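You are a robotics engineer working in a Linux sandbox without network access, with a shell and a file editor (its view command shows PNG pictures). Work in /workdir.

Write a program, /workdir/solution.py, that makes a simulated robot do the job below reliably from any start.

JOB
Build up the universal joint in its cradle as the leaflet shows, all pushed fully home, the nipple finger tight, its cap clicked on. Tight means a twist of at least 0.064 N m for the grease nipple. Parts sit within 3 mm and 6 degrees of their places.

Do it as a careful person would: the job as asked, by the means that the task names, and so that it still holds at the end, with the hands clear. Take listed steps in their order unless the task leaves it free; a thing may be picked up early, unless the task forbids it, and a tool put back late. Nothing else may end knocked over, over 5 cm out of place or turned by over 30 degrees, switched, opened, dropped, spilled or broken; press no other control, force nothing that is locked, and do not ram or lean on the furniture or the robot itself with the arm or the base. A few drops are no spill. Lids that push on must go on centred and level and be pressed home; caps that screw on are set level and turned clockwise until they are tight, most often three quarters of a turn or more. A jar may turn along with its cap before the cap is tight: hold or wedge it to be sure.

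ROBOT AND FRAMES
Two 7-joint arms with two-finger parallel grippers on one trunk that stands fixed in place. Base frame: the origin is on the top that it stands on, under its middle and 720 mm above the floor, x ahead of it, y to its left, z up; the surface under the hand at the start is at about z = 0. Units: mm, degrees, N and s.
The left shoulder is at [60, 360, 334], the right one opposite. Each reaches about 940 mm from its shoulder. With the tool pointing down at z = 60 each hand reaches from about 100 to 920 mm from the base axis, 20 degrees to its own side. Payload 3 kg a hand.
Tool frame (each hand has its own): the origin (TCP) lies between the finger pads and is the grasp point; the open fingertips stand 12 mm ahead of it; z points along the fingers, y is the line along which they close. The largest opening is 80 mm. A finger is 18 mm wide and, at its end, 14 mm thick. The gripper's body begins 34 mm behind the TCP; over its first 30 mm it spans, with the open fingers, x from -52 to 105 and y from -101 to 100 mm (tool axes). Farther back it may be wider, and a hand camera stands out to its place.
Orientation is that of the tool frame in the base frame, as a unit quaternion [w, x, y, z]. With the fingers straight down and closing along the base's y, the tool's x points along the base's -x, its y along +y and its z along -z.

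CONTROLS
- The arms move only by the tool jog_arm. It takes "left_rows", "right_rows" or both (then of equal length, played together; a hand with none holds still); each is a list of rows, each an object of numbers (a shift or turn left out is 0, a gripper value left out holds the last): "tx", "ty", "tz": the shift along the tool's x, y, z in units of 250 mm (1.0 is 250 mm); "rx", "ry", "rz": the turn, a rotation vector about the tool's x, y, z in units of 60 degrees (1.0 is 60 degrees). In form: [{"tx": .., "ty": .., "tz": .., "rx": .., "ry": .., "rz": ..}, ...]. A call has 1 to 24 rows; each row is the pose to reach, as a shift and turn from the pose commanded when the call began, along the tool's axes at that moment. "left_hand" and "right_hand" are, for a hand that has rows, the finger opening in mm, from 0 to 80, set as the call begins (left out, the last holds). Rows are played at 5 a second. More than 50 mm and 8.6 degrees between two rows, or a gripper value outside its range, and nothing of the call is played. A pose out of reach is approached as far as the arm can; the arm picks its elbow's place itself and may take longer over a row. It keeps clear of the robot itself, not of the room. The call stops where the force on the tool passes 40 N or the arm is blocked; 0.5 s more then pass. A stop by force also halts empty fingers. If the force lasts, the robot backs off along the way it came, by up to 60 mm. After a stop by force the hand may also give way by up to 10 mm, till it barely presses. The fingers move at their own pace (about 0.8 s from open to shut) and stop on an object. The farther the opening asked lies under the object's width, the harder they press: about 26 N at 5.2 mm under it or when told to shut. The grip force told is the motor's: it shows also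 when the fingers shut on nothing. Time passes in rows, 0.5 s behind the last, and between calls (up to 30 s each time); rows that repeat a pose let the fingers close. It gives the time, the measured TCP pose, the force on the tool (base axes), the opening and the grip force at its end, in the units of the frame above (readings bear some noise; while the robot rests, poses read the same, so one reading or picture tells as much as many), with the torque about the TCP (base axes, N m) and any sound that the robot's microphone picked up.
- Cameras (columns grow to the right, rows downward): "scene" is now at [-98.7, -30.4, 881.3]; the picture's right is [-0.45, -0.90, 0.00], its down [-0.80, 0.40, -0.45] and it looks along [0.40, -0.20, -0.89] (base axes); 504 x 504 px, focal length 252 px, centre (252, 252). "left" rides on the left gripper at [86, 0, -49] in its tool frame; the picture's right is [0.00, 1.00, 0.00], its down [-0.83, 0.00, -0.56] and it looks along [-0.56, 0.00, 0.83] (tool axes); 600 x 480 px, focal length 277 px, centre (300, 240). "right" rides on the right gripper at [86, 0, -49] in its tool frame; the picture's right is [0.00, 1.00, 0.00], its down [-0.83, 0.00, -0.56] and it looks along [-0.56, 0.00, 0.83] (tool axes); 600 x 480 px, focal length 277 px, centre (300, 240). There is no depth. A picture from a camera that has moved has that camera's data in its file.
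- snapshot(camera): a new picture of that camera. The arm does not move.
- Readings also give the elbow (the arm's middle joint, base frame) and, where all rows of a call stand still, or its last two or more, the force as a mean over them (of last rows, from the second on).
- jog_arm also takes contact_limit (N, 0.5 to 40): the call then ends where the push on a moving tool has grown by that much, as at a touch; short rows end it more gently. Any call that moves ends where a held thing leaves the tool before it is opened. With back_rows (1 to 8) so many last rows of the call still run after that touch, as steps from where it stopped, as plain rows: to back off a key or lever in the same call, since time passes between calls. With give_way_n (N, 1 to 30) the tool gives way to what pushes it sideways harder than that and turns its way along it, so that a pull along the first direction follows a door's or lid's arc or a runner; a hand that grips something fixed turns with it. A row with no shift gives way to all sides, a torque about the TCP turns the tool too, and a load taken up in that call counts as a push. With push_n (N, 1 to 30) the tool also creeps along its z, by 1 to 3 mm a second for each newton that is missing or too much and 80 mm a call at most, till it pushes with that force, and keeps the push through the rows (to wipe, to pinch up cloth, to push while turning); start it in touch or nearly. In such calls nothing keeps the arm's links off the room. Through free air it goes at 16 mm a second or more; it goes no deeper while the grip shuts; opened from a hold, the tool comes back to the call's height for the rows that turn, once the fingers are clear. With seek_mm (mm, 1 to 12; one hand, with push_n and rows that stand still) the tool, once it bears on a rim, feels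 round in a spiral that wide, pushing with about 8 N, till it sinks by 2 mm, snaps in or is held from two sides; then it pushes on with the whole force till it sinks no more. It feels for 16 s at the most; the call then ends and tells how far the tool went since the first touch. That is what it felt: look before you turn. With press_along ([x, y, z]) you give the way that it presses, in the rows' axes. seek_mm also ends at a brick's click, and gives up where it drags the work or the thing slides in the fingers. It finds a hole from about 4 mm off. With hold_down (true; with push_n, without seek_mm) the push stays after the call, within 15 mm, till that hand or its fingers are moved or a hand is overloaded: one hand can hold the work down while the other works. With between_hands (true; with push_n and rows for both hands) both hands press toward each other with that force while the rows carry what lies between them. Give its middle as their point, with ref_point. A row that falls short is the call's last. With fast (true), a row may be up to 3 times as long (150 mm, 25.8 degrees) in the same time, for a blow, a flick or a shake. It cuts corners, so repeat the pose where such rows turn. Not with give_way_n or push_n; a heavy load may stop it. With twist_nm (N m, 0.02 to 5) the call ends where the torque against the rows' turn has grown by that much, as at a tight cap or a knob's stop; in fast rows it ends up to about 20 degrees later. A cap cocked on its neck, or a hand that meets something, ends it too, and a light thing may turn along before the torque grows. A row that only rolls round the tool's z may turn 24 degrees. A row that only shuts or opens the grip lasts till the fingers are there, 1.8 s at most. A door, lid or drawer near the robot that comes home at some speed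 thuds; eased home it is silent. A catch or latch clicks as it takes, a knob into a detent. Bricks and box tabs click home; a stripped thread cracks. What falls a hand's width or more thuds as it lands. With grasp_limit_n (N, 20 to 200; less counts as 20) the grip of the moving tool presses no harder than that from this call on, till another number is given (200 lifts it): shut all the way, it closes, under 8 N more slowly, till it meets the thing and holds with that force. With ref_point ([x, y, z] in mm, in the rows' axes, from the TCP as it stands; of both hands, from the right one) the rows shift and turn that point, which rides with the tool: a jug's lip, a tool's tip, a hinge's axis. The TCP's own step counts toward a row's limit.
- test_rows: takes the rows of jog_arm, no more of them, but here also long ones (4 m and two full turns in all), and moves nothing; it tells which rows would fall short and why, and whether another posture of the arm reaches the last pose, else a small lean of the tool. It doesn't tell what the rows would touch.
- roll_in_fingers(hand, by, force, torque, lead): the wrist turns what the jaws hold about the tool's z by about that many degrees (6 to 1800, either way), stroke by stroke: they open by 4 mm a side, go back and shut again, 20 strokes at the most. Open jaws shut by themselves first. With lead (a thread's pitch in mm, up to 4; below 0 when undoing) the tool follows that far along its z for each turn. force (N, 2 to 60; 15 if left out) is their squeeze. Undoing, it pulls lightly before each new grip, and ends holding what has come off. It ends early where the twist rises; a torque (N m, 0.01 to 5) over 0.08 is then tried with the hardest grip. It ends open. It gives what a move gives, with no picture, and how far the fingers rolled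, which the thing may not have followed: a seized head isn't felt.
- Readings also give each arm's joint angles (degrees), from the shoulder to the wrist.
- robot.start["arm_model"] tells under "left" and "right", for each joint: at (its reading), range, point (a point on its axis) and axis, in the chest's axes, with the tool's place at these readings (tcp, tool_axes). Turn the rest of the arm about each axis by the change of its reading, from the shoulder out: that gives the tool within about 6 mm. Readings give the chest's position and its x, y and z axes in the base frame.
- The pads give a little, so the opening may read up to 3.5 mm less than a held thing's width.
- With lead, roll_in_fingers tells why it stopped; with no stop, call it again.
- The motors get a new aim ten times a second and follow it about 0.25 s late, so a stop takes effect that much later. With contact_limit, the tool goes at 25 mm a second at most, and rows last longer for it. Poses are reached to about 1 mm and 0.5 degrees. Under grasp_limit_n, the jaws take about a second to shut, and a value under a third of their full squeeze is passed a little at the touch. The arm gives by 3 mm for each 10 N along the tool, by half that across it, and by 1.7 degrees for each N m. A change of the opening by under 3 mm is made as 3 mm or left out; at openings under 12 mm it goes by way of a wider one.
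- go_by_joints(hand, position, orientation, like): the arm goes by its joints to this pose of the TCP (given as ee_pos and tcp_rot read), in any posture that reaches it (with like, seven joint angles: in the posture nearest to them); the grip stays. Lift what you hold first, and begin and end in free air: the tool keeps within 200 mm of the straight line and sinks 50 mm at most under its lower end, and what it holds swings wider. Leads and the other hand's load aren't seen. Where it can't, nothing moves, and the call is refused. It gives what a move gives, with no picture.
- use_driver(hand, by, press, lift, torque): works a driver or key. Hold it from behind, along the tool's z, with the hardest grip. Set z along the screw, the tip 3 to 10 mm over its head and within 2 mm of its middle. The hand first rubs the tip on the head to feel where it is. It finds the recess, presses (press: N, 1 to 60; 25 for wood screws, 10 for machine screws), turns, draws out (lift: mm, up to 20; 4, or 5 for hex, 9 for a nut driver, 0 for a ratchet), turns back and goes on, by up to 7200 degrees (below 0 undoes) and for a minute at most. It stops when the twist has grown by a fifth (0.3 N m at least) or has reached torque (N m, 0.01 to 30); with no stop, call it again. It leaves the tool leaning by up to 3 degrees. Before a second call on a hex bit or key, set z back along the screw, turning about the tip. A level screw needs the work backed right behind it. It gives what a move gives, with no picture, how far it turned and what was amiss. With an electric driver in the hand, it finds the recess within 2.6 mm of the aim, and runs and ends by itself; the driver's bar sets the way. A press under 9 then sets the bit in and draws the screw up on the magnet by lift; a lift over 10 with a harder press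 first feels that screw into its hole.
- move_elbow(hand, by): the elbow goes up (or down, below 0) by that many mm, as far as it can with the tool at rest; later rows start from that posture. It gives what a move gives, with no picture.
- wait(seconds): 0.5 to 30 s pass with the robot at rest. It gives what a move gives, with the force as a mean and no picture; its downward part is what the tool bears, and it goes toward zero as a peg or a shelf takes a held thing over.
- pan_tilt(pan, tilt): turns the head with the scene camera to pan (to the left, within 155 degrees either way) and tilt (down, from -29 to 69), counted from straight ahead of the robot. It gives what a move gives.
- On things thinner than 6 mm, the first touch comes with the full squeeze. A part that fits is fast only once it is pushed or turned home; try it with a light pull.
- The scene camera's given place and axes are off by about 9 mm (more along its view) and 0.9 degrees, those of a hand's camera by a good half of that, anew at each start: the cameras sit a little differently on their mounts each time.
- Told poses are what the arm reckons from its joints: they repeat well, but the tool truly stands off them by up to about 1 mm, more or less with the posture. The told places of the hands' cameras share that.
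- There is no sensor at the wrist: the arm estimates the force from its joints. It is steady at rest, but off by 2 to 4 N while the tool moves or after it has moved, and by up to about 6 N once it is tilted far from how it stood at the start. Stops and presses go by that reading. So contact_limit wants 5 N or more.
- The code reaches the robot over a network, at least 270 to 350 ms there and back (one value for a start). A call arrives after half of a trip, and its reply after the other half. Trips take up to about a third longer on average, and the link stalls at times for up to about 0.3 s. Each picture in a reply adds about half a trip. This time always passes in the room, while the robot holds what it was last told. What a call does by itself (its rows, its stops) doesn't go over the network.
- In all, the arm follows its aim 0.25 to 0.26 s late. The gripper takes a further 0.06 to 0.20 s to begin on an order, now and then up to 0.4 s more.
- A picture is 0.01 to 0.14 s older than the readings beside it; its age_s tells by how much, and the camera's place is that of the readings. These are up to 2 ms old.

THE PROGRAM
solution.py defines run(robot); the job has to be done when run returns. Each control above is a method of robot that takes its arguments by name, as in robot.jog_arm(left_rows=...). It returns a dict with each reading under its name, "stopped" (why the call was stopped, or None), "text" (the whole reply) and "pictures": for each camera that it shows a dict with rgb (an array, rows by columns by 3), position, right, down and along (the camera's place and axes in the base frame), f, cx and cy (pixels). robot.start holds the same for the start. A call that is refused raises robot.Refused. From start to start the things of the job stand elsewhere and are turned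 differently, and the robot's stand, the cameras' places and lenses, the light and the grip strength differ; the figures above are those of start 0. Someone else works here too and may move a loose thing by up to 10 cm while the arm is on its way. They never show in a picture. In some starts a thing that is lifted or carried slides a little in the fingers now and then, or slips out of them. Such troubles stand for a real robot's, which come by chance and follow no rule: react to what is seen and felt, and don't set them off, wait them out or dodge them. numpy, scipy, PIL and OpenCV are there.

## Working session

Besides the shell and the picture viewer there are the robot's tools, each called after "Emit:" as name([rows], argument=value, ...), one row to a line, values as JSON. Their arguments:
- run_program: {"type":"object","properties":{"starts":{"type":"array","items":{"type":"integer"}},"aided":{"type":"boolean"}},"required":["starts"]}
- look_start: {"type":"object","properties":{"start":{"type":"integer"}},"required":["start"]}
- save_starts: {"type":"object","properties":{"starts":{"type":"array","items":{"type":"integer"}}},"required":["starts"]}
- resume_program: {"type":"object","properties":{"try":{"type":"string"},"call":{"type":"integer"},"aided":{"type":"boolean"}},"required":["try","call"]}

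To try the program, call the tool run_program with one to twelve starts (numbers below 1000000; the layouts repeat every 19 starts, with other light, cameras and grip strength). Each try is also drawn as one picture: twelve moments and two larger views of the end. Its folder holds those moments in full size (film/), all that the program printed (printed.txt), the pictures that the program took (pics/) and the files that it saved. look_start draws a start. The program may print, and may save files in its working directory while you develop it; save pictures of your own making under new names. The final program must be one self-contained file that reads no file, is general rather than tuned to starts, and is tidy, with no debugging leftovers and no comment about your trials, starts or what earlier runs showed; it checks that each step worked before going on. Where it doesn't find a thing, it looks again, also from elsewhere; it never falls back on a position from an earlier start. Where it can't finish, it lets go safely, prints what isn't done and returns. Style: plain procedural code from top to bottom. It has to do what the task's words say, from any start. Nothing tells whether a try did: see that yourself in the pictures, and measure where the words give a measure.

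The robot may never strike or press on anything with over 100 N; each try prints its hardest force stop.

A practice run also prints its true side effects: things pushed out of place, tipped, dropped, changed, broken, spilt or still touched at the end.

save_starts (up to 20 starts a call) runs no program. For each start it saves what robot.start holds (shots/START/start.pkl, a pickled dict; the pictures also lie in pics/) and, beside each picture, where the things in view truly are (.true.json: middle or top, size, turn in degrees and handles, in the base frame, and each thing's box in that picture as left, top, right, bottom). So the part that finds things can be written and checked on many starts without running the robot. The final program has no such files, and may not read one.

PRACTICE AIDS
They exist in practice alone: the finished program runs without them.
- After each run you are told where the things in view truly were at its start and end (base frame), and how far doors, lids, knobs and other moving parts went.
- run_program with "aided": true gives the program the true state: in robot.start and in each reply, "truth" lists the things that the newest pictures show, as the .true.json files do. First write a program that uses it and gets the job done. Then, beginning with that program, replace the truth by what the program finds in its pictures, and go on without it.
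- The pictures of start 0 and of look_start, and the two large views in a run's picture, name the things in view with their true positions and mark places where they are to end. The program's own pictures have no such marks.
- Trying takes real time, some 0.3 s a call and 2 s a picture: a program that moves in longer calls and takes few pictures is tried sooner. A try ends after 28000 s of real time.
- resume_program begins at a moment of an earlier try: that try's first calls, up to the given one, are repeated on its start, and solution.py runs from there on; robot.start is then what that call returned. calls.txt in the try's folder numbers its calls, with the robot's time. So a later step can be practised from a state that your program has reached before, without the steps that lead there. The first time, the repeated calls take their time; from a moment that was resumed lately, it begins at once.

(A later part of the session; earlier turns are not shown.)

```bash
cd /workdir; cat src/40_motion.py src/70_grips.py
```

```text
# ---------------------------------------------------------------- moving

def reading(hand, name):
    return np.array(STATE["readings"][f"{hand}_{name}"], float)


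def tool_pose(hand):
    w, x, y, z = reading(hand, "tcp_rot")
    return reading(hand, "ee_pos"), Rotation.from_quat([x, y, z, w]).as_matrix()


def aimed_pose(hand):
    """The pose that the arm was last told to hold; rows count from there."""
    return STATE["aim"].get(hand) or tool_pose(hand)


def note_reply(hand, reply, aim=None):
    """Keeps the readings after a move, and tells whether it was played in full. Notices a part that has slipped out."""
    STATE["readings"] = reply
    STATE["heard"] += str(reply.get("heard", ""))
    played = aim is not None and not reply["stopped"] and not any("out of reach" in key for key in reply)
    STATE["aim"][hand] = aim if played else None
    for part in parts_on(hand):
        shut = reading(hand, "opening") < 0.4 * width_in(part["kind"], inverse(part["pose"]))
        if shut or reading(hand, "grip_force") < 1 or "left the tool" in str(reply["stopped"]):
            print(f"The {part['kind']} has slipped out of the fingers.")
            note_lost(part)
    return played


def rows_to(hand, poses):
    rows = []
    for pose in poses:
        shift, axes = compose(inverse(aimed_pose(hand)), pose)
        values = np.r_[shift / 250, turn_vector(axes) / 60]
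        rows.append(dict(zip(("tx", "ty", "tz", "rx", "ry", "rz"), values.tolist())))
    return rows


def line(start, end, step):
    spin = turn_vector(end[1] @ start[1].T)
    count = int(max(length(end[0] - start[0]) / step, length(spin) / 8)) + 1
    return [(start[0] + (end[0] - start[0]) * k, turn(spin * k) @ start[1]) for k in np.arange(1, count + 1) / count]


def jog(robot, hand, poses, opening=None, **options):
    """Plays poses as rows. Tells whether the last one was reached."""
    if opening is not None:
        options[f"{hand}_hand"] = float(opening)
    reply = robot.jog_arm(**{f"{hand}_rows": rows_to(hand, poses)}, **options)
    reached = note_reply(hand, reply, poses[-1])
    debug('jog', hand, reply, poses[-1])  # DEV
    return reached


def move(robot, hand, *legs, opening=None, **options):
    """Moves the tool along straight legs (pose, mm per row). Tells whether it got to the end."""
    poses = [aimed_pose(hand)]
    for pose, step in legs:
        poses += line(poses[-1], pose, step)
    return all(jog(robot, hand, poses[k:k + 24], opening, **options) for k in range(1, len(poses), 24))


def settle(robot, hand, tolerance):
    """Makes up for what the tool stands off its aim. Tells whether it is near enough."""
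    aim = aimed_pose(hand)
    for _ in range(2):
        if tolerance < length(tool_pose(hand)[0] - aim[0]) < 5:
            STATE["aim"][hand] = None
            move(robot, hand, (aim, 5))
    return length(tool_pose(hand)[0] - aim[0]) < tolerance + 1


def set_fingers(robot, hand, opening):
    jog(robot, hand, [aimed_pose(hand)] * 3, opening)
    return float(reading(hand, "opening"))


def go_by_joints(robot, hand, joints):
    position, axes = tool_at(hand, joints)
    x, y, z, w = Rotation.from_matrix(axes).as_quat().tolist()
    try:
        reply = robot.go_by_joints(hand=hand, position=position.tolist(), orientation=[w, x, y, z],
                                   like=joints.tolist())
    except robot.Refused as e:  # DEV
        print('   refused', joints.round(), e)  # DEV
        return False  # DEV
    except robot.Refused:
        return False
    reached = note_reply(hand, reply, (position, axes))
    debug('goq', hand, reply, (position, axes), joints)  # DEV
    return reached and abs(reading(hand, "joint angles") - joints).max() < 25


def hops(hand, start, goal):
    """Splits a move of the joints into hops in which the tool keeps near a straight line."""
    path = link_frames(hand, np.linspace(start, goal, 9))[-1][0]
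    if abs(goal - start).max() < 100 and length(path - np.linspace(path[0], path[-1], 9)).max() < 35:
        return [goal]
    return hops(hand, start, (start + goal) / 2) + hops(hand, (start + goal) / 2, goal)


def arches(hand, start, goal):
    """Simple paths between two postures, the lowest first."""
    yield [start, goal]
    for height, shares in itertools.product((20, 40, 70, 110), ([0.5], [0.2, 0.8])):
        path = []
        for joints in start + np.outer(shares, goal - start):
            found = postures(hand, shifted(tool_at(hand, joints), Z * height))
            path.append(found[length(found - joints).argmin()] if len(found) else joints)
        yield [start] + path + [goal]


def find_route(hand, start, goal, seed):
    """Postures that lead from start to goal with room to spare, or None."""
    ends, things = np.array([start, goal]), obstacles()
    at_ends = travel_slack(hand, ends, things) - 2

    def free(a, b):
        joints = np.linspace(a, b, int(abs(b - a).max() / 2.5) + 2)
        needed = (at_ends + 0.3 * length(joints[:, None] - ends)[..., None]).min(axis=1)
        return (travel_slack(hand, joints, things) >= np.minimum(needed, 0)).all()

    def walk_back(node):
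        return [node[0]] + (walk_back(node[1]) if node[1] else [])

    random = np.random.default_rng(seed)
    trees = [[(start, None)], [(goal, None)]]
    path = next((arch for arch in arches(hand, start, goal) if seed == 0 and all(map(free, arch, arch[1:]))), None)
    for count in range(1500):
        if path:
            break
        side = count % 2
        aim = start + (goal - start) * random.random() + random.normal(0, min(5 + count / 6, 60), 7)
        aim = np.clip(aim, LIMITS[:, 0] + 4, LIMITS[:, 1] - 4)
        near = min(trees[side], key=lambda node: length(node[0] - aim))
        new = near[0] + (aim - near[0]) * min(1, 60 / length(aim - near[0]))
        if free(near[0], new):
            trees[side].append((new, near))
            across = min(trees[1 - side], key=lambda node: length(node[0] - new))
            if free(new, across[0]):
                path = (walk_back(trees[side][-1])[::-1] + walk_back(across))[::1 - 2 * side]
    if path is None:
        return None
    route, at = [], 0
    while at < len(path) - 1:
        ahead = next(k for k in range(len(path) - 1, at, -1) if k == at + 1 or free(path[at], path[k]))
        route += hops(hand, path[at], path[ahead])
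        at = ahead
    return route


def travel(robot, hand, joints):
    """Takes an arm to a posture through free air. Tells whether it got there with what it held."""
    load = len(parts_on(hand))
    for seed in range(3):
        route = find_route(hand, reading(hand, "joint angles"), joints, seed)
        if route is None:
            return False
        if all(go_by_joints(robot, hand, waypoint) and len(parts_on(hand)) == load for waypoint in route):
            return True
        if len(parts_on(hand)) < load:
            return False
    return False


def park(robot, hand):
    return abs(reading(hand, "joint angles") - PARKED[hand]).max() < 10 or travel(robot, hand, PARKED[hand])


def backed(pose, by):
    return shifted(pose, -by * pose[1][:, 2])


# ---------------------------------------------------------------- choosing how to reach
# A stroke is a list of tool poses: the arm travels to the first by its joints and goes on by rows.
# An option is (merit, hand, stroke, posture to begin in); a merit is about 1 at best.

def ease(hand, joints):
    """1 where a posture leaves plenty of room, 0 or less where it leaves none."""
    gap = robot_gap(hand, link_frames(hand, joints), PARKED[other_hand(hand)])
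    return np.minimum(np.minimum((gap - 20) / 30, (joint_room(joints) - 3) / 15), 1)


def effort(a, b):
    """The merit that a move between two postures costs."""
    return abs(a - b).max() / 900


def ways_to_play(hand, stroke):
    """Clearly different postures in which to begin a stroke, as (merit, posture), the best first."""
    chain = [postures(hand, stroke[0])[::2]]
    for pose in stroke[1:]:
        ahead = postures(hand, pose) if len(chain[0]) else []
        if not len(ahead):
            return []
        steps = length(chain[-1][:, None] - ahead)
        chain = [joints[steps.min(axis=1) < 70] for joints in chain + [ahead[steps.argmin(axis=1)]]]
    if not len(chain[0]):
        return []
    first, least = chain[0], ease(hand, np.vstack(chain)).reshape(len(chain), -1).min(axis=0)
    merit = least - abs(first[:, [1, 2, 4]]).sum(axis=1) / 1000
    ways = []
    for k in np.argsort(-merit):
        if least[k] > 0 and len(ways) < 3 and all(length(first[k] - way[1]) > 60 for way in ways):
            ways.append((merit[k], first[k]))
    return ways


def ranked(hand, strokes, openings, without=()):
    """The options that a hand has to play one of these strokes, the best first."""
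    options, things = [], obstacles(without)
    for stroke in strokes:
        gap = grasp_gap(stroke[:2], openings, things)
        if gap > 0:
            gap = grasp_gap([pose for a, b in zip(stroke, stroke[1:]) for pose in line(a, b, 12)], openings, things)
        if gap > 0:
            cost = max(0, 1 - gap / 8) / 2 + angle_between(stroke[0][1][:, 2], -Z) / 150
            options += [(merit - cost, hand, stroke, posture) for merit, posture in ways_to_play(hand, stroke)]
    return sorted(options, key=lambda option: -option[0])


def begin_best(robot, options):
    """Takes a hand to the start of the best stroke that the robot can play. Gives hand and stroke, or None twice."""
    def worth(option):
        merit, hand, stroke, posture = option
        aims = {**PARKED, hand: posture}
        repeats = sum(length(stroke[1][0] - tried[0]) < 15 and length(turn_vector(stroke[1][1] @ tried[1].T)) < 12
                      for tried in STATE["tried"])
        return merit - 0.3 * repeats - sum(effort(reading(arm, "joint angles"), aims[arm]) for arm in HANDS)

    load = len(parts_on(*HANDS))
    for _ in range(5):
        if not options or len(parts_on(*HANDS)) < load:
            break
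        merit, hand, stroke, posture = max(options, key=worth)
        print(f'   begin {hand} merit {merit:.2f} at', stroke[1][0].round(1), 'z', stroke[1][1][:, 2].round(2), 'x', stroke[1][1][:, 0].round(2))  # DEV
        if park(robot, other_hand(hand)) and travel(robot, hand, posture):
            text = robot.test_rows(**{f"{hand}_rows": rows_to(hand, stroke)})["text"]
            STATE["tried"].append(stroke[1])
            if "short" not in text:
                return hand, stroke
            print('   stroke refused', posture.round(), text)  # DEV
        options = [option for option in options if option[1] != hand or length(option[3] - posture) > 25]
    return None, None


# ---------------------------------------------------------------- ways to hold and to push a part
# A grip is a tool pose in the frame of the part.

SIDE_ON = np.column_stack([Z, Y, -X])
PUSH_OPENING = {"dust ring": 26.0, "seal": 26.0, "cup": 20.0, "cap": 0.0}

# How far from the middle of the cross a part is still clear of its seat, from where on it stays when let go,
# and how far in the hand takes it.
CLEAR = {"dust ring": 71.0, "seal": 71.0, "cup": 82.0, "nipple": 35.0, "cap": 47.0}
ENGAGED = {"dust ring": 58.7, "seal": 58.7, "cup": 66.0, "nipple": 29.0, "cap": 37.0}
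TAKEN_TO = {"dust ring": 54.0, "seal": 57.3, "cup": 53.0, "nipple": 25.5, "cap": 28.0}

FAIR_MERIT = 0.2


def squashes(kind, grip):
    """A seal that is held across goes oval, so it can be carried that way but not fitted."""
    return kind == "seal" and not is_pinch(grip)


def openings(kind, grip):
    """How far the fingers are opened to take a part, to let it go, and while they hold it."""
    width = width_in(kind, grip)
    return width + 12.5, 12.0 if is_pinch(grip) else width + 9.5, width - 11 * squashes(kind, grip)


def both_ways(grips):
    return [spun(grip, angle) for grip in grips for angle in (0, 180)]


def tip_depth(tilt):
    """How far the lowest corner of the fingertips lies under the TCP when the tool leans."""
    return FINGERTIP * np.cos(np.radians(tilt)) + PAD_HALF_WIDTH * abs(np.sin(np.radians(tilt)))


def from_the_end(tip_height, tilts):
    """Grips from the outer end of a part, with the lowest corner of the fingertips at a height along it."""
    return both_ways((Z * (tip_height + tip_depth(tilt)), about(Y, tilt - 90) @ SIDE_ON) for tilt in tilts)


def grips_for(kind):
    """Rings are pinched by their wall, at one side; cups are held across, nipple and cap from above."""
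    if kind in RINGS:
        return [compose(grip, (-X * 21.6, np.eye(3))) for grip in both_ways([spun((X * 7, SIDE_ON), 90)])]
    if kind == "cup":
        return both_ways((X * (tip_depth(tilt) - 9), about(Y, tilt) @ SIDE_ON) for tilt in range(-40, 1, 10))
    if kind == "nipple":
        return from_the_end(-3.5, [0, 15, 30, 45])
    return from_the_end(-5, [0, 15]) + [shifted(grip, X * 6) for grip in from_the_end(-5, [25, 40, 52])]


def stray_grips(part):
    """Grips across a part that lies anyhow, as low as the ground allows, with the tool upright or leaning."""
    centre, axes = pose_of(part)
    raised = over_cross(centre)
    low = centre - Z * min(7, centre[2] - on_ground(centre)[2] - (1.5 if raised else 0.8))
    leans = (0, 25, 35, 43, 50) + (65, 75) * bool(raised)
    grasps = []
    for side, lean in itertools.product((-axes[:, 1], axes[:, 1])[:1 if abs(axes[2, 2]) > 0.98 else 2], leans):
        ahead = unit(np.cross(side, Z))
        tool = np.column_stack([-ahead, np.cross(Z, ahead), -Z]) @ about(Y, -lean)
        # The lower corner of the fingertips comes under the middle of a ring, and short of it on thicker parts.
        short = 2 * PAD_HALF_WIDTH * np.cos(np.radians(lean)) - 8
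        if part["kind"] in RINGS and lean:
            short = min(short, 0)
        grasps.append((low - ahead * short - tool @ (PAD_HALF_WIDTH, 0, FINGERTIP), tool))
    camera_up = [grasp for grasp in both_ways(grasps) if grasp[1][2, 0] > -0.6]
    return [compose(inverse((centre, axes)), grasp) for grasp in camera_up]


def pushes_for(kind):
    """Tool poses that touch a part's outer face: astride the journal, or with the fingertips on the cap."""
    if kind == "cap":
        return from_the_end(HALF[kind], [0, 15, 30])
    return both_ways([(X * 3.5 + Z * (HALF[kind] + PAD_HALF_WIDTH), SIDE_ON)])


def from_above(pose, grip, step, lean=56.6):
    """The angles by which a grip may be turned round a part so that the hand leans no more than this."""
    return [angle for angle in np.arange(0, 360, step)
            if angle_between(compose(spun(pose, angle), grip)[1][:, 2], -Z) < lean]


def pick_strokes(kind, pose, grip):
    """Strokes that come down on a resting part and take it up."""
    strokes, step = [], 60 if kind == "nipple" else 7.5 if kind == "cup" else 15
    for angle in from_above(pose, grip, step, 80 if over_cross(pose[0]) else 56.6):
        # A hand that leans sideways takes a cup higher up, to keep its lower finger off the frame.
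        rise = min(13.5 * abs(np.sin(np.radians(angle))), 3.5) if kind == "cup" and abs(pose[1][2, 2]) < 0.5 else 0
        grasp = compose(spun(pose, angle), shifted(grip, X * rise))
        free = shifted(grasp, Z * 20)
        strokes.append([backed(grasp, 60), grasp, free, backed(free, 55)])
    return strokes


def seat_strokes(axis, grip, outer, inner):
    """Strokes that come down beside a seat and then go in along it. The hand does not lean in over the cross."""
    strokes = []
    for angle in from_above(seat(axis, 0), grip, 30 if axis[2] else 15) if grip[1][2, 2] < 0.12 else []:
        start, end = (compose(spun(seat(axis, distance), angle), grip) for distance in (outer, inner))
        strokes.append([backed(start, 40), start, end, backed(end, 60)])
    return strokes


def free_rests(part):
    """Groups of poses in which a part may be set down to be gripped anew, the better first.

    A ring that lies on top of the cross leaves room for the steep grip that it takes to stand it in a holder.
    """
    kind = part["kind"]
    groups = [[compose(STATE["kit"], (centre, axes @ about(X, flip)))
               for centre, axes in holder_poses(kind) for flip in (0, 180)[:1 + (kind != "nipple")]]]
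    spots = on_ground(place(STATE["kit"], [(0, 0, 0)] if kind in RINGS else FREE_SPOTS))
    for pitch in (0, 180) if kind in RINGS else (90,) if kind == "cup" else (0, 90):
        groups.append([rest for spot in spots for rest in resting_poses(kind, spot, [pitch], 90)])
    taken = [pose_of(other)[0] for other in others(parts_on("kit"), [part])]
    return [[rest for rest in rests if all(length(rest[0] - centre) > 30 for centre in taken)] for rests in groups]


def place_options(hand, part, axis, grip):
    """The options to put a part on a seat or, without an axis, to set it down."""
    kind, fingers = part["kind"], openings(part["kind"], grip)[1:]
    if axis is not None:
        return ranked(hand, seat_strokes(axis, grip, CLEAR[kind], max(TAKEN_TO[kind], HOME[kind])), fingers, [part])
    for rank, rests in enumerate(free_rests(part)):
        strokes = [[shifted(pose, Z * 3) for pose in stroke[:2]]
                   for rest in rests for stroke in pick_strokes(kind, rest, grip)]
        options = ranked(hand, strokes, fingers, [part])
        if options:
            return [(merit - 1.5 * rank, *rest) for merit, *rest in options]
    return []


def ways_to_pick(part, grips):
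    """For each hand and grip that can take a part from where it rests or hangs, the options to do so."""
    kind, pose, ways = part["kind"], pose_of(part), {}
    for hand, (number, grip) in itertools.product(HANDS, enumerate(grips)):
        if part["on"] == "cross":
            distance = distance_out(pose, part["seat"])
            strokes = [stroke[::-1] for stroke in seat_strokes(part["seat"], grip, CLEAR[kind], distance)]
        else:
            strokes = pick_strokes(kind, pose, grip)
        options = ranked(hand, strokes, openings(kind, grip)[::2], [part])
        if options:
            ways[hand, number] = options[:10]
    return ways


def ways_to_place(part, axis, grips, holds):
    """For each of these hands and grips, the options to put a part down."""
    return {(hand, number): place_options(hand, part, axis, grips[number])[:10] for hand, number in holds}


def carries(picking, placing):
    """The options to pick a part up, each rated together with the best way to put it down afterwards."""
    return [(max(min(merit, put[0]) + (merit + put[0]) / 5 - effort(posture, put[3]) for put in placing[hold]),
             hand, stroke, posture)
            for hold in picking if placing[hold] for merit, hand, stroke, posture in picking[hold]]


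def best_merit(options):
    return max([option[0] for option in options], default=-2)


def seats_for(part):
    """The goal of a part, then the free journals on which it could change hands or grips, then None for the board."""
    taken = [fitted["seat"] for fitted in others(parts_on("cross"), [part]) if fitted["kind"] == part["kind"]]
    free = [axis for axis in JOURNALS if all(axis @ other < 1 for other in taken + [part["goal"]])]
    return [part["goal"]] + ([] if part["goal"][2] else free) + [None]


def plan_carry(part):
    """The seat to take a part to, and the options to pick it up for that: straight to its goal if that is fair."""
    hanging, plans = part["on"] == "cross", []
    for grips, drawback in [(grips_for(part["kind"]), 0), (stray_grips(part), 0.2)][:2 - hanging]:
        picking = ways_to_pick(part, grips)
        seats = seats_for(part)[:1 if hanging else None if drawback else -1]
        for axis in [None] if squashes(part["kind"], grips[0]) else seats:
            options = carries(picking, ways_to_place(part, axis, grips, picking))
            if best_merit(options) > FAIR_MERIT:
                return axis, options
            detour = 0 if axis is part["goal"] else 0.5 if axis is None else 0.15
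            plans.append((best_merit(options) - drawback - detour if options else -9, axis, options))
        if max(plan[0] for plan in plans) > -0.2:
            break
    return max(plans, key=lambda plan: plan[0])[1:]


def share_out(parts):
    """These parts in the order of the journals that get them, so that the hardest carry is the easiest."""
    grips = grips_for(parts[0]["kind"])
    picking = [ways_to_pick(part, grips) for part in parts]
    placing = [ways_to_place(parts[0], axis, grips, set().union(*picking)) for axis in JOURNALS]
    table = np.array([[best_merit(carries(picks, puts)) for puts in placing] for picks in picking])
    print('   share', parts[0]["kind"], '\n', table.round(2))  # DEV
    table[:, 0] = np.maximum(table[:, 0], np.minimum(table[:, 1:].max(axis=1), FAIR_MERIT))
    orders = itertools.permutations(range(len(parts)))
    return [parts[k] for k in max(orders, key=lambda order: sorted(table[order, range(len(parts))].round(2)))]
```

```bash
cd /workdir; cat src/80_steps.py src/90_run.py
```

```text
# ---------------------------------------------------------------- the steps

def withdraw(robot, hand, opening=None):
    """Backs the tool out along its fingers, first opening them if asked."""
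    here = aimed_pose(hand)
    waiting = [] if opening is None else [(here, 1)] * 4
    move(robot, hand, *waiting, (backed(here, 22), 8), (backed(here, 60), 20), opening=opening)


def come_down(robot, hand, goal, opening, tolerance):
    """Lines the tool up over a goal and lowers it there. Tells whether nothing was in the way."""
    above = backed(goal, min(30, length(goal[0] - aimed_pose(hand)[0])))
    there = (move(robot, hand, (above, 5), (backed(goal, 6), 5), (goal, 2), opening=opening, contact_limit=8)
             and settle(robot, hand, tolerance))
    if not there:
        withdraw(robot, hand)
    return there


def feel_along(robot, hand, start, end):
    """Moves a held part from start to end in small circles that die away, so that it finds its way on or in."""
    offsets = circle(1, 4) @ upright(unit(end[0] - start[0])).T
    shares = np.arange(1, 25) / 24
    radii = np.interp((1 - shares) * length(end[0] - start[0]), (1.5, 3), (0, 1.5))
    poses = [shifted(start, (end[0] - start[0]) * shares[k] + offsets[k % 4] * radii[k]) for k in range(24)]
    return jog(robot, hand, poses, contact_limit=12)


def tip_height(pose):
    """How far the fingertips are over the ground."""
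    corners = place(pose, [(side * PAD_HALF_WIDTH, 0, FINGERTIP) for side in (-1, 1)])
    return (corners - on_ground(corners))[:, 2].min()


def pick_up(robot, part):
    """Takes a part from where it rests or hangs, in a grip that suits its next seat."""
    kind = part["kind"]
    axis, options = plan_carry(part)
    print('   plan', axis, len(options), round(best_merit(options), 2))  # DEV
    hand, stroke = begin_best(robot, options)
    if hand is None:
        return
    stroke = [compose(inverse(pose_of(part)), pose) for pose in stroke]
    opening, _, width = openings(kind, stroke[1])
    view = take_view(robot, hand)
    if not (check_seat(view, part) if part["on"] == "cross" else measure_resting(view, part)):
        note_lost(part)
        return
    _, grasp, free, away = (compose(pose_of(part), pose) for pose in stroke)
    low = tip_height(grasp) < 1.8 and not over_cross(grasp[0])
    if not come_down(robot, hand, shifted(grasp, Z * 3 * low), opening, 0.9 if is_pinch(stroke[1]) else 1.4):
        note_lost(part)
        return
    if low:
        move(robot, hand, (shifted(grasp, -Z * 4), 0.6), contact_limit=6)
        note_pose(part, "kit", shifted(pose_of(part), -Z * tip_height(tool_pose(hand))))
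    if abs(set_fingers(robot, hand, width * squashes(kind, stroke[1])) - width + 0.7) > 2.7:
        withdraw(robot, hand, opening)
        note_lost(part)
        return
    note_pose(part, hand, pose_of(part))
    part.update(pose=(part["pose"][0] * [1, 0, 1], part["pose"][1]), seat=axis, home=False)
    part["taken at"] = part["pose"][0]
    move(robot, hand, (free, 7), (away, 20))


def seating_pose(part, distance):
    """The tool pose, turned as little as can be, that puts a held part on the line of its seat."""
    centre, axes = seat(part["seat"], distance)
    tool = aimed_pose(part["on"])[1]
    tool = swing(tool @ part["pose"][1][:, 2], axes[:, 2]) @ tool
    return centre - tool @ part["pose"][0], tool


def slide_on(robot, part):
    """Moves a held part in along its seat. Rings, and cups that would not go on, feel their way over the end."""
    hand, kind = part["on"], part["kind"]
    start, end = (seating_pose(part, distance) for distance in (CLEAR[kind], TAKEN_TO[kind]))
    if kind in RINGS or kind == "cup" and part["misses"]:
        near, over = (seating_pose(part, JOURNAL_END + HALF[kind] + by) for by in (0.5, -10))
        if not (move(robot, hand, (start, 2), (near, 2), contact_limit=8) and feel_along(robot, hand, near, over)):
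            return
        start = over
    move(robot, hand, (start, 2), (end, max(0.9, length(end[0] - start[0]) / 20)), contact_limit=16 if kind == "cap" else 8)


def put_back(robot, part):
    """Sets a held part down, in a holder if it can."""
    hand, kind, grip = part["on"], part["kind"], inverse(part["pose"])
    stroke = begin_best(robot, place_options(hand, part, None, grip))[1]
    if stroke and come_down(robot, hand, shifted(stroke[1], Z * 11), None, 1.2) and part["on"] == hand:
        feel_along(robot, hand, aimed_pose(hand), shifted(stroke[1], -Z * 3))
        note_pose(part, "kit", compose(shifted(stroke[1], -Z * 3), inverse(grip)))
        if any(length((part["pose"][0] - spot)[:2]) < 3 for spot in FREE_SPOTS):
            note_lost(part)
        withdraw(robot, hand, openings(kind, grip)[1])


def holds_well(view, part, cover=()):
    """Measures a held part. Tells whether it is still gripped well enough to be fitted."""
    seen = measure_held(view, part, cover)
    return not is_pinch(inverse(part["pose"])) or seen and length(part["pose"][0] - part["taken at"]) < 4


def put_on(robot, part):
    """Takes a held part to its seat, slides or presses it on and lets go."""
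    hand, kind, grip = part["on"], part["kind"], inverse(part["pose"])
    for axis in [part["seat"]] + seats_for(part)[1:]:
        if axis is None or begin_best(robot, place_options(hand, part, axis, grip))[0] or part["on"] != hand:
            break
    part["seat"] = axis
    if axis is None or part["on"] != hand:
        return
    view = take_view(robot, hand)
    if not holds_well(view, part):
        part["seat"] = None
        return
    if not measure_cross(view):
        find_cross_again(robot, [hand])
        return
    if not come_down(robot, hand, seating_pose(part, CLEAR[kind]), None, 1.2) or part["on"] != hand:
        return
    view = take_view(robot, hand)
    measure_cross(view)
    well_held = holds_well(view, part, moved(cross_model() + CROSS_BODY, STATE["cross"]))
    STATE["heard"] = ""
    start = seating_pose(part, CLEAR[kind])
    if well_held:
        slide_on(robot, part)
    distance = distance_out(pose_of(part), axis)
    print('   taken to', distance.round(2), STATE["heard"])  # DEV
    if part["on"] == hand and distance > ENGAGED[kind]:
        move(robot, hand, (start, 4))
        withdraw(robot, hand)
        part["misses"] += 1
        if part["misses"] % 2 == 0 or not well_held:
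            part["seat"] = None
        return
    if part["on"] == hand:
        note_pose(part, "cross", seat(axis, distance))
        part["fast"] = "snap" in STATE["heard"]
    withdraw(robot, hand, openings(kind, grip)[1])
    if part["on"] == "cross":
        check_seat(take_view(robot, hand), part)


def at_goal(part):
    return part["on"] == "cross" and np.array_equal(part["seat"], part["goal"])


def check_seat(view, part, span=5):
    """Measures how far out a part sits, and notes whether it is home. Tells whether it was seen."""
    kind = part["kind"]
    measure_cross(view)
    expected = distance_out(pose_of(part), part["seat"])
    seen = measure_seated(view, part, max(expected - span, HOME[kind] - 1.5), max(expected, HOME[kind]) + span)
    part["home"] = (seen and distance_out(pose_of(part), part["seat"]) < HOME[kind] + 1.3
                    and at_goal(part) and (part["fast"] or not part["seat"][2]))
    if not seen:
        note_lost(part)
    return seen


def line_up_push(robot, kind, axis, outer, inner, opening, without):
    """Brings the fingers down in front of a seat. Gives the hand and its pose in the frame of the seat."""
    strokes = [stroke for push in pushes_for(kind) for stroke in seat_strokes(axis, push, outer, inner)]
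    hand, stroke = begin_best(robot, [option for hand in HANDS for option in ranked(hand, strokes, [opening], without)])
    if hand is not None:
        push = compose(inverse(seat(axis, outer)), stroke[1])
        if not measure_cross(take_view(robot, hand)):
            find_cross_again(robot, HANDS)
        elif come_down(robot, hand, compose(seat(axis, outer), push), opening, 1.2):
            return hand, push
    return None, None


def push_home(robot, part):
    """Pushes a part that hangs on its seat as far as it goes."""
    kind, axis = part["kind"], part["seat"]
    outer = max(distance_out(pose_of(part), axis) + 6, 0 if axis[2] else JOURNAL_END - 4)
    hand, push = line_up_push(robot, kind, axis, outer, HOME[kind], PUSH_OPENING[kind], [part])
    if hand is None:
        return
    near, end = (compose(seat(axis, HOME[kind] + by), push) for by in (2, -7 if kind == "cap" else -2.3))
    move(robot, hand, (near, 2), (end, 0.8), contact_limit=18 if kind == "cap" else 8)
    distance = distance_out(compose(tool_pose(hand), inverse(push)), axis)
    print('   pushed to', distance.round(2), reading(hand, "wrist_force"))  # DEV
    note_pose(part, "cross", seat(axis, distance))
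    part["fast"] = True
    clear = compose(seat(axis, distance + 4), push)
    move(robot, hand, (clear, 3), (backed(clear, 22), 8), (backed(clear, 60), 20))
    check_seat(take_view(robot, hand), part)


def slide_kit(robot, axis, by):
    """Slides the kit away from the end of a journal, with open fingers that bear on the two journals across it."""
    touch = JOURNAL_RADIUS - HALF["seal"]
    for _ in range(3):
        hand, push = line_up_push(robot, "seal", axis, touch + 6, touch + 1, 76, [])
        if hand is not None:
            distance = touch + 6
            for _ in range(3):
                missing = distance + by + 2 - touch
                if missing > 2:
                    ahead = shifted(aimed_pose(hand), -STATE["cross"][1] @ axis * missing)
                    move(robot, hand, (ahead, 3), contact_limit=32)
                    distance = distance_out(compose(tool_pose(hand), inverse(push)), axis)
            clear = compose(seat(axis, distance + 6), push)
            move(robot, hand, (clear, 3), (backed(clear, 60), 15))
            for name in ("kit", "cross"):
                STATE[name] = compose(STATE[name], (axis * (distance + 2 - touch), np.eye(3)))
            find_cross_again(robot, HANDS)
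            return


def make_room(robot):
    """Slides the kit by less than 5 cm if it stands so near the base of an arm that a journal is hard to reach."""
    centre, axes = STATE["cross"]
    facing = min(JOURNALS, key=lambda axis: axes[0] @ axis)
    part = STATE["parts"][0]
    if all(best_merit(place_options(hand, part, facing, grip)) < 0.5 for hand in HANDS for grip in grips_for("seal")):
        slide_kit(robot, facing, 36)
        slide_kit(robot, max(JOURNALS, key=lambda axis: centre[1] * axes[1] @ axis), 28)


def screw_in(robot, part):
    """Turns the nipple, which stands in its hole, until it is finger tight."""
    distance, opening = distance_out(pose_of(part), Z), WIDTH["nipple"] + 13
    strokes = seat_strokes(Z, grips_for("nipple")[0], distance + 15, distance)
    strokes = [stroke[:3] + [spun(stroke[2], angle) for angle in (-50, 0, 50, 0)] + stroke[3:] for stroke in strokes]
    hand, stroke = begin_best(robot, [option for hand in HANDS
                                      for option in ranked(hand, strokes, [opening], [part])])
    if hand is None:
        return
    grip = compose(inverse(seat(Z, distance)), stroke[2])
    if not (check_seat(take_view(robot, hand), part)
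            and come_down(robot, hand, compose(pose_of(part), grip), opening, 0.8)):
        return
    take_view(robot, hand)  # DEV
    for _ in range(4):
        reply = robot.roll_in_fingers(hand=hand, by=720, force=15, torque=0.1, lead=1.5)
        note_reply(hand, reply)
        debug('roll', hand, reply)  # DEV
        if reply["stopped"]:
            break
    part["fast"] = "torque asked" in str(reply["stopped"])
    note_pose(part, "cross", seat(Z, distance_out(compose(tool_pose(hand), inverse(grip)), Z)))
    withdraw(robot, hand)
    check_seat(take_view(robot, hand), part)


def install(robot, part):
    """Brings a part home on its seat from wherever it is. Tells whether that worked."""
    STATE["tried"] = []
    for _ in range(20):
        if _ >= ROUNDS[0] or STATE["readings"]["t"] > ROUNDS[1]: return False  # DEV
        print('STEP', part["kind"], part["goal"], part["seat"], part["on"], STATE["readings"]["t"], 'calls', CALLS[0])  # DEV
        if part["on"] is None:
            if not search_part(robot, part):
                return dev_skip(robot, part)  # DEV
                return False
        elif part["on"] in HANDS:
            (put_back if part["seat"] is None else put_on)(robot, part)
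        elif not at_goal(part):
            pick_up(robot, part)
        elif part["kind"] == "nipple":
            screw_in(robot, part)
        else:
            push_home(robot, part)
        if part["home"]:
            return True
    return False


def inspect(robot):
    """Looks at the whole cross, and measures the outermost part on each journal."""
    outermost = {tuple(part["seat"]): part for part in parts_on("cross") if not part["seat"][2]}
    for view in look_from_above(robot, HANDS, [(STATE["cross"][0], 190)]):
        for part in outermost.values():
            check_seat(view, part, 25)


def finish(robot, parts):
    """Works on these parts until a look at the cross shows that they are all home. Gives one that is not, or None."""
    for _ in range(4):
        for part in parts:
            if not part["home"] and not install(robot, part):
                return part
        inspect(robot)
        if all(part["home"] for part in parts):
            break
    return next((part for part in parts if not part["home"]), None)


def take_stock(start):
    STATE.update(readings=start, aim={}, heard="", tried=[], parts=list_parts())
    STATE["mount"] = {"scene": (np.zeros(3), np.eye(3)), "left": NOMINAL_MOUNT, "right": NOMINAL_MOUNT}
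    STATE["shoulder"], STATE["told offset"] = {}, {}
    for hand in HANDS:
        STATE["shoulder"][hand] = np.add(start["chest position"], start["arm_model"][hand]["point"][0])
        told_tool = compose(told_camera(start["pictures"][hand]), inverse(NOMINAL_MOUNT))
        STATE["told offset"][hand] = told_tool[0] - reading(hand, "ee_pos")


def build_joint(robot):
    """Does the steps of the leaflet in their order. Gives what could not be done, or None."""
    overviews = find_kit(robot)
    if not overviews:
        return "the kit was not found, so nothing is fitted"
    measure_kit(overviews)
    score, (centre, _) = max((found for view in overviews for found in spot(view, "cap", 70)), key=lambda found: found[0])
    print('cap', score, centre)  # DEV
    if score > 0.65:
        note_pose(STATE["parts"][-1], "kit", (centre, np.eye(3)))
    make_room(robot)
    due = []
    for kind in HOME:
        parts = [part for part in STATE["parts"] if part["kind"] == kind]
        for part, axis in zip(share_out(parts), JOURNALS) if len(parts) > 1 else [(parts[0], Z)]:
            part["goal"] = axis
            due.append(part)
        if kind == "cap":
            note_lost(parts[0])  # It stands loose, so it is looked for anew.
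        due = dev_filter(due)  # DEV
        failed = finish(robot, due)
        if failed:
            return f"a {failed['kind']} could not be fitted, and the steps after it are left undone"
    return None


def run(robot):
    robot = Counted(robot); to_log()  # DEV
    take_stock(robot.start)
    undone = build_joint(robot)
    for part in parts_on(*HANDS):
        put_back(robot, part)
    for hand in HANDS:
        park(robot, hand)
    print(f"Not finished: {undone}." if undone else "The universal joint is built up.")
    print('END', STATE["readings"]["t"], 'calls', CALLS[0])  # DEV
```

```bash
cd /workdir; cat src/50_vision.py src/55_models.py
```

```text
# ---------------------------------------------------------------- seeing
# Things are modelled as tubes (centre, axis, half length, outer radius, inner radius), a tube of no length
# being a rim. They are found by laying the rims and the sides of the tubes on the edges in a picture.

NOMINAL_MOUNT = (np.array([86.0, 0.0, -49.3]), about(Y, -34.2) @ about(Z, 90))

# Edges of a finger in the tool frame, y counted from the face of its pad.
FINGER_EDGES = np.array([[(8.6, 9.5, -4), (8.6, 9.5, 9)], [(8.6, 2, 10), (8.6, 12, 10)],
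                         [(8.6, 1.5, -5), (8.6, 8, -5)], [(-8.6, 1.5, -5), (-8.6, 7, -5)]])
FINGER_HULLS = ([(x, y, z) for x in (-9, 9) for y in (0, 14.5) for z in (-5, 10.5)],
                [(x, y, z) for x in (-10.5, 10.5) for y, z in ((9, -5), (15, -5), (28, -20), (8, -34), (28, -34))])


def told_camera(picture):
    axes = np.array([picture["right"], picture["down"], picture["along"]], float).T
    return np.array(picture["position"], float), Rotation.from_matrix(axes).as_matrix()


def view_of(camera, picture):
    view = {"camera": camera, "tool": told_camera(picture), "focal": picture["f"],
            "middle": np.array([picture["cx"], picture["cy"]]) - 0.5,
            "image": cv2.GaussianBlur(np.asarray(picture["rgb"], np.float32), (0, 0), 0.6)}
    if camera in HANDS:
        view["tool"] = shifted(compose(view["tool"], inverse(NOMINAL_MOUNT)), -STATE["told offset"][camera])
        view["opening"] = float(reading(camera, "opening"))
    return view


def take_view(robot, camera):
    view = view_of(camera, robot.snapshot(camera=camera)["pictures"][camera])
    keep(view)  # DEV
    return view


def camera_of(view):
    return compose(view["tool"], STATE["mount"][view["camera"]])


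def project(view, points):
    local = place(inverse(camera_of(view)), points)
    return local[..., :2] / np.maximum(local[..., 2:], 1.0) * view["focal"] + view["middle"]


def sample(image, pixels):
    """Values of an image at an array of pixels; black outside it."""
    flat = np.clip(pixels.reshape(-1, 2), -9, 9999).astype(np.float32)
    grid = np.resize(flat, (len(flat) // 1000 + 1, 1000, 2))
    values = cv2.remap(image, grid, None, cv2.INTER_LINEAR).reshape(-1, image.shape[2])
    return values[:len(flat)].reshape(pixels.shape[:-1] + image.shape[2:])


def fill_hull(mask, view, corners, value):
    if place(inverse(camera_of(view)), corners)[:, 2].min() > 15:
        cv2.fillConvexPoly(mask, cv2.convexHull(project(view, corners).round().astype(np.int32)), value)


def in_sight(view, pixels):
    """Which pixels lie in the picture and clear of the fingers."""
    if "clear" not in view:
        clear = np.zeros(view["image"].shape[:2], np.uint8)
        clear[3:-3, 3:-3] = 1
        for side, hull in itertools.product((-1, 1), FINGER_HULLS):
            fill_hull(clear, view, place(view["tool"], (np.array(hull) + Y * view["opening"] / 2) * [1, side, 1]), 0)
        view["clear"] = cv2.erode(clear, np.ones((3, 3), np.uint8)).astype(np.float32)[..., None]
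    return sample(view["clear"], pixels)[..., 0] > 0.9


def hidden(points, eye, tubes):
    """Which points cannot be seen from the eye for these tubes."""
    centre, axis, half, outer, inner = (np.array(column, float) for column in zip(*tubes))
    start, ray = points[:, None] - centre, (eye - points)[:, None]
    along, rate = (start * axis).sum(-1), (ray * axis).sum(-1) + 1e-9
    ends = (np.multiply.outer([-1, 1], np.maximum(half - 0.1, 0))[:, None] - along) / rate
    first, last = np.maximum(ends.min(axis=0), 0), np.minimum(ends.max(axis=0), 1)
    start, ray = start - along[..., None] * axis, ray - rate[..., None] * axis
    nearest = np.clip(-(start * ray).sum(-1) / ((ray * ray).sum(-1) + 1e-9), first, last)
    radii = [length(start + ray * t[..., None]) for t in (nearest, first, last)]
    return ((first < last) & (radii[0] < outer - 0.1) & (np.maximum(radii[1], radii[2]) > inner + 0.1)).any(axis=1)


def outline(view, tubes, cover=()):
    """Points and directions of what can be seen of the rims and of the sides of the tubes."""
    eye = camera_of(view)[0]
    points, tangents = [np.zeros((0, 3))], [np.zeros((0, 3))]
    for centre, axis, half, radius, _ in tubes:
        sideways = eye - centre - axis * ((eye - centre) @ axis) + 1e-6
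        near, side = unit(sideways), unit(np.cross(axis, sideways))
        spacing = max(length(eye - centre) / 90, 0.8)
        if half == 0:
            angles = np.linspace(0, 2 * np.pi, 2 * int(np.pi * radius / spacing) + 8, endpoint=False)
            radial = np.outer(np.cos(angles), near) + np.outer(np.sin(angles), side)
            points.append(centre + radius * radial)
            tangents.append(np.cross(axis, radial))
        elif length(sideways) > radius:
            cosine = radius / length(sideways)
            run = np.outer(np.linspace(0.8 - half, half - 0.8, int(2 * half / spacing) + 2), axis)
            for sine in (-np.sqrt(1 - cosine ** 2), np.sqrt(1 - cosine ** 2)):
                points.append(centre + run + radius * (cosine * near + sine * side))
                tangents.append(np.tile(axis, (len(run), 1)))
    points, tangents = np.vstack(points), np.vstack(tangents)
    seen = in_sight(view, project(view, points)) & ~hidden(points, eye, list(tubes) + list(cover))
    return points[seen], tangents[seen]


def silhouette(view, tubes, cover=()):
    """Points that show inside the shape of a part, and points that show just round it."""
    eye, centre = camera_of(view)[0], np.mean([piece[0] for piece in tubes], axis=0)
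    size = max(length(middle - centre) + np.hypot(half, outer) for middle, _, half, outer, _ in tubes) + 5
    points = place((centre, upright(unit(centre - eye))), grid((size, size, 0), size / 14))
    points = points[in_sight(view, project(view, points))]
    inside, near, around = (hidden(2 * points - eye, eye, [(middle, axis, half + by, outer + by, inner and inner - by)
                                                           for middle, axis, half, outer, inner in tubes if half])
                            for by in (-0.3, 1.5, 5))
    if cover:
        inside &= ~hidden(points + unit(eye - centre) * (size - 5) * 0.8, eye, cover)
    return points[inside], points[around & ~near]


def normals_of(view, points, tangents):
    return unit(project(view, points + 0.1 * tangents) - project(view, points))[..., ::-1] * [1, -1]


def find_edges(view, points, tangents, reach):
    """For each point, the best edge across its line within reach: its pixel, its normal and a weight."""
    pixels, normals = project(view, points), normals_of(view, points, tangents)
    across = np.arange(-reach - 1, reach + 1.01, 0.5)
    comb = pixels[:, None] + across[:, None] * normals[:, None]
    profile = sum(sample(view["image"], comb + k * normals[:, None, ::-1] * [1, -1]) for k in (-1.5, 0, 1.5)) / 3
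    slope = length(profile[:, 2:] - profile[:, :-2])
    before, at, after = slope[:, :-2], slope[:, 1:-1], slope[:, 2:]
    score = np.where((at > before) & (at >= after), np.sqrt(at) * np.exp(-(across[2:-2] / reach) ** 2), 0)
    best = np.arange(len(points)), score.argmax(axis=1)
    offset = across[2:-2][best[1]] + 0.25 * (before - after)[best] / np.minimum((before - 2 * at + after)[best], -1e-6)
    weight = np.where(score[best] > 0, np.clip(at[best] / 15, 0, 1), 0)
    return pixels + np.clip(offset, -reach, reach)[:, None] * normals, normals, weight


def misfit(view, points, edges):
    return ((project(view, points) - edges[0]) * edges[1]).sum(axis=1) * edges[2]


def support(view, tubes, cover=()):
    """The share of the visible outline that lies on edges; 0 if hardly any of it is visible."""
    points, tangents = outline(view, tubes, cover)
    if len(points) < 5:
        return 0.0
    pixels, _, weight = find_edges(view, points, tangents, 2.5)
    return float(np.mean((length(pixels - project(view, points)) < 1.2) * np.clip(weight * 2.5 - 0.5, 0, 1)))


def edge_scores(view, points, tangents, blur):
    """For many sets of points, how strongly edges run through them in the directions of the tangents."""
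    if blur not in view:
        gx, gy = (cv2.Sobel(view["image"], cv2.CV_32F, *order) / 8 for order in ((1, 0), (0, 1)))
        xx, yy, xy = (gx * gx).sum(-1), (gy * gy).sum(-1), (gx * gy).sum(-1)
        field = np.dstack([xx - yy, 2 * xy]) / (xx + yy + 30)[..., None]
        view[blur] = cv2.GaussianBlur(field, (0, 0), blur)
    normals = normals_of(view, points, tangents)
    doubled = np.stack([normals[..., 0] ** 2 - normals[..., 1] ** 2, 2 * normals[..., 0] * normals[..., 1]], axis=-1)
    return (sample(view[blur], project(view, points)) * doubled).sum(axis=-1).mean(axis=-1)


def grid(spans, step):
    """All offsets within these spans."""
    return np.array(list(itertools.product(*(np.arange(-(span // step), span // step + 1) * step for span in spans))))


def search_pose(views, tubes, poses, shifts, cover=(), blur=1.0, reluctance=0.0, kind=None):
    """Tries each pose of a model at all shifts. Gives the one that matches the pictures best, and its score.

    With the kind of a part, its colour counts as well as its outline.
    """
    best, best_score = poses[0], -1.0
    for pose in poses:
        scores = -reluctance * (length(shifts) + length(turn_vector(pose[1] @ poses[0][1].T)) / 4)
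        for view in views:
            points, tangents = outline(view, moved(tubes, pose), cover)
            if len(points) < 8:
                scores -= 1
                continue
            thin = len(points) // 200 + 1
            scores += edge_scores(view, points[::thin] + shifts[:, None], tangents[::thin], blur)
            if kind in COLOUR:
                scores += 0.5 * colour_contrast(view, kind, pose, cover, shifts)
        if scores.max() > best_score:
            best, best_score = shifted(pose, shifts[scores.argmax()]), scores.max()
    return best, best_score


def nudged(pose, change):
    return compose(pose, (change[:3], turn(change[3:])))


def fit_pose(views, tubes, pose, spread, cover=(), reaches=(4, 2.5, 1.5), prior=None):
    """Refines the pose of a model. Spread tells how far it may shift and turn from the prior, in its own axes."""
    prior = prior or pose
    shift, axes = compose(inverse(prior), pose)
    change = np.r_[shift, turn_vector(axes)]
    for reach in reaches:
        pose = nudged(prior, change)
        found = []
        for view in views:
            points, tangents = outline(view, moved(tubes, pose), cover)
            if len(points):
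                found.append((view, place(inverse(pose), points), find_edges(view, points, tangents, reach)))

        def residuals(trial):
            errors = np.concatenate([[0]] + [misfit(view, place(nudged(prior, trial), local), edges)
                                             for view, local, edges in found])
            return np.r_[softened(errors, reach / 4), trial / spread]

        change = least_squares(residuals, change, max_nfev=6).x
    return nudged(prior, change)


def softened(errors, scale):
    """Residuals in which far edges count for little."""
    return np.sign(errors) * scale * np.sqrt(np.log1p((errors / scale) ** 2))


def finger_outline(view):
    ends = FINGER_EDGES + Y * view["opening"] / 2
    points = np.vstack([np.linspace(a, b, 10) * [1, side, 1] for side in (-1, 1) for a, b in ends])
    tangents = np.vstack([np.tile(unit(b - a), (10, 1)) for side in (-1, 1) for a, b in ends])
    return place(view["tool"], points), tangents @ view["tool"][1].T


# ---------------------------------------------------------------- what things look like

def rims(*pairs):
    return [(Z * z, Z, 0, radius, 0) for z, radius in pairs]


def tube(low, high, outer, inner=0):
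    return [(Z * (low + high) / 2, Z, (high - low) / 2, outer, inner)]


def ring(half, outer, inner):
    return tube(-half, half, outer, inner) + rims(*itertools.product((-half, half), (outer, inner)))


JOURNAL_TUBES = tube(9.5, 30.5, 15) + tube(30.5, 61.5, 11) + rims((30.5, 15), (30.5, 11), (61.5, 11), (64, 9.2))
CROSS_TUBES = (rims((CROSS_TOP, 18), (CROSS_TOP, 6.6))
               + [piece for axis in JOURNALS for piece in moved(JOURNAL_TUBES, (np.zeros(3), upright(axis)))])
CROSS_BODY = (tube(-15, 15, 19) + tube(-12, 12, 21) + tube(-7, 7, 23.5) + [(*pin, 0) for pin in PINS]
              + [(axis * 62.7, axis, 1.3, 9.2, 0) for axis in JOURNALS])
CRADLE_TUBES = rims((BOARD_TOP + 6, 42))
PART_TUBES = {"dust ring": ring(2.5, 18, 11.3),
              "seal": ring(3, 17.5, 11.3),
              "cup": tube(-12.7, 12.7, 19) + rims((-13.5, 18.2), (-13.5, 14.3), (-12.7, 19), (9, 19), (13.5, 18.2)),
              "nipple": (tube(-12.5, -5, 5.8) + tube(-5, 2.5, 7.3) + tube(3, 12.5, 2.4)
                         + rims((-13, 5.8), (3, 7.15), (3, 4.2), (9.9, 3.4), (13, 2.4))),
              "cap": tube(-7, 4.8, 7) + tube(4.8, 7, 5.6) + rims((-7, 7.1), (4.8, 7.1), (7, 5.6))}

# Weights of red, green and blue that bring out a colour.
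TINTS = {"red": (1.0, -1.5, 0.0), "blue": (-1.0, 0.0, 1.0), "yellow": (-0.35, 1.7, -1.35), "warm": (0.5, 0.5, -1.0)}
COLOUR = {"dust ring": "yellow", "seal": "red", "nipple": "yellow", "cap": "yellow"}
TINT_RANGE = {"yellow": (0.09, 0.205), "red": (-0.02, 0.2)}


def tint(view, colour, points):
    """How much of a colour the picture shows at these points."""
    if colour not in view:
        view[colour] = (view["image"] @ np.float32(TINTS[colour]) / (view["image"].sum(axis=-1) + 30))[..., None]
    return sample(view[colour], project(view, points))[..., 0]


def colour_contrast(view, kind, pose, cover=(), shifts=np.zeros((1, 3))):
    """For each shift of a part, by how much (up to 1) it has more of its colour than what lies round it."""
    shares = []
    for points in silhouette(view, moved(PART_TUBES[kind], pose), cover):
        tints = tint(view, COLOUR[kind], points[::len(points) // 80 + 1] + shifts[:, None]) if len(points) else [[0]]
        shares.append(np.interp(tints, TINT_RANGE[COLOUR[kind]], (0, 1)).mean(axis=1))
    return shares[0] - shares[1]


def is_seen(view, kind, pose, cover, least):
    """Whether a picture shows a part in this pose: by its outline, and by this much of its colour if it has one."""
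    share = support(view, moved(PART_TUBES[kind], pose), cover)
    evidence = colour_contrast(view, kind, pose, cover)[0] if kind in COLOUR else share
    print(f'      support {share:.2f} contrast {evidence:.2f}')  # DEV
    shown(view, moved(PART_TUBES[kind], pose), cover)  # DEV
    return share > 0.4 and evidence > least


def circle(radius, count):
    return about(Z, np.arange(count) * 360 / count) @ (X * radius)


def tubes_of(parts):
    return [piece for part in parts for piece in moved(PART_TUBES[part["kind"]], pose_of(part))]


def cross_model():
    """The cross and the parts that are home on it, in its own frame."""
    fitted = [part for part in parts_on("cross") if part["home"]]
    return CROSS_TUBES + moved(tubes_of(fitted), inverse(STATE["cross"]))


def cross_cover():
    """What else may hide the edges of the cross."""
    loose = [part for part in parts_on("cross", *HANDS) if not part["home"]]
    return moved(CROSS_BODY, STATE["cross"]) + tubes_of(loose)
```

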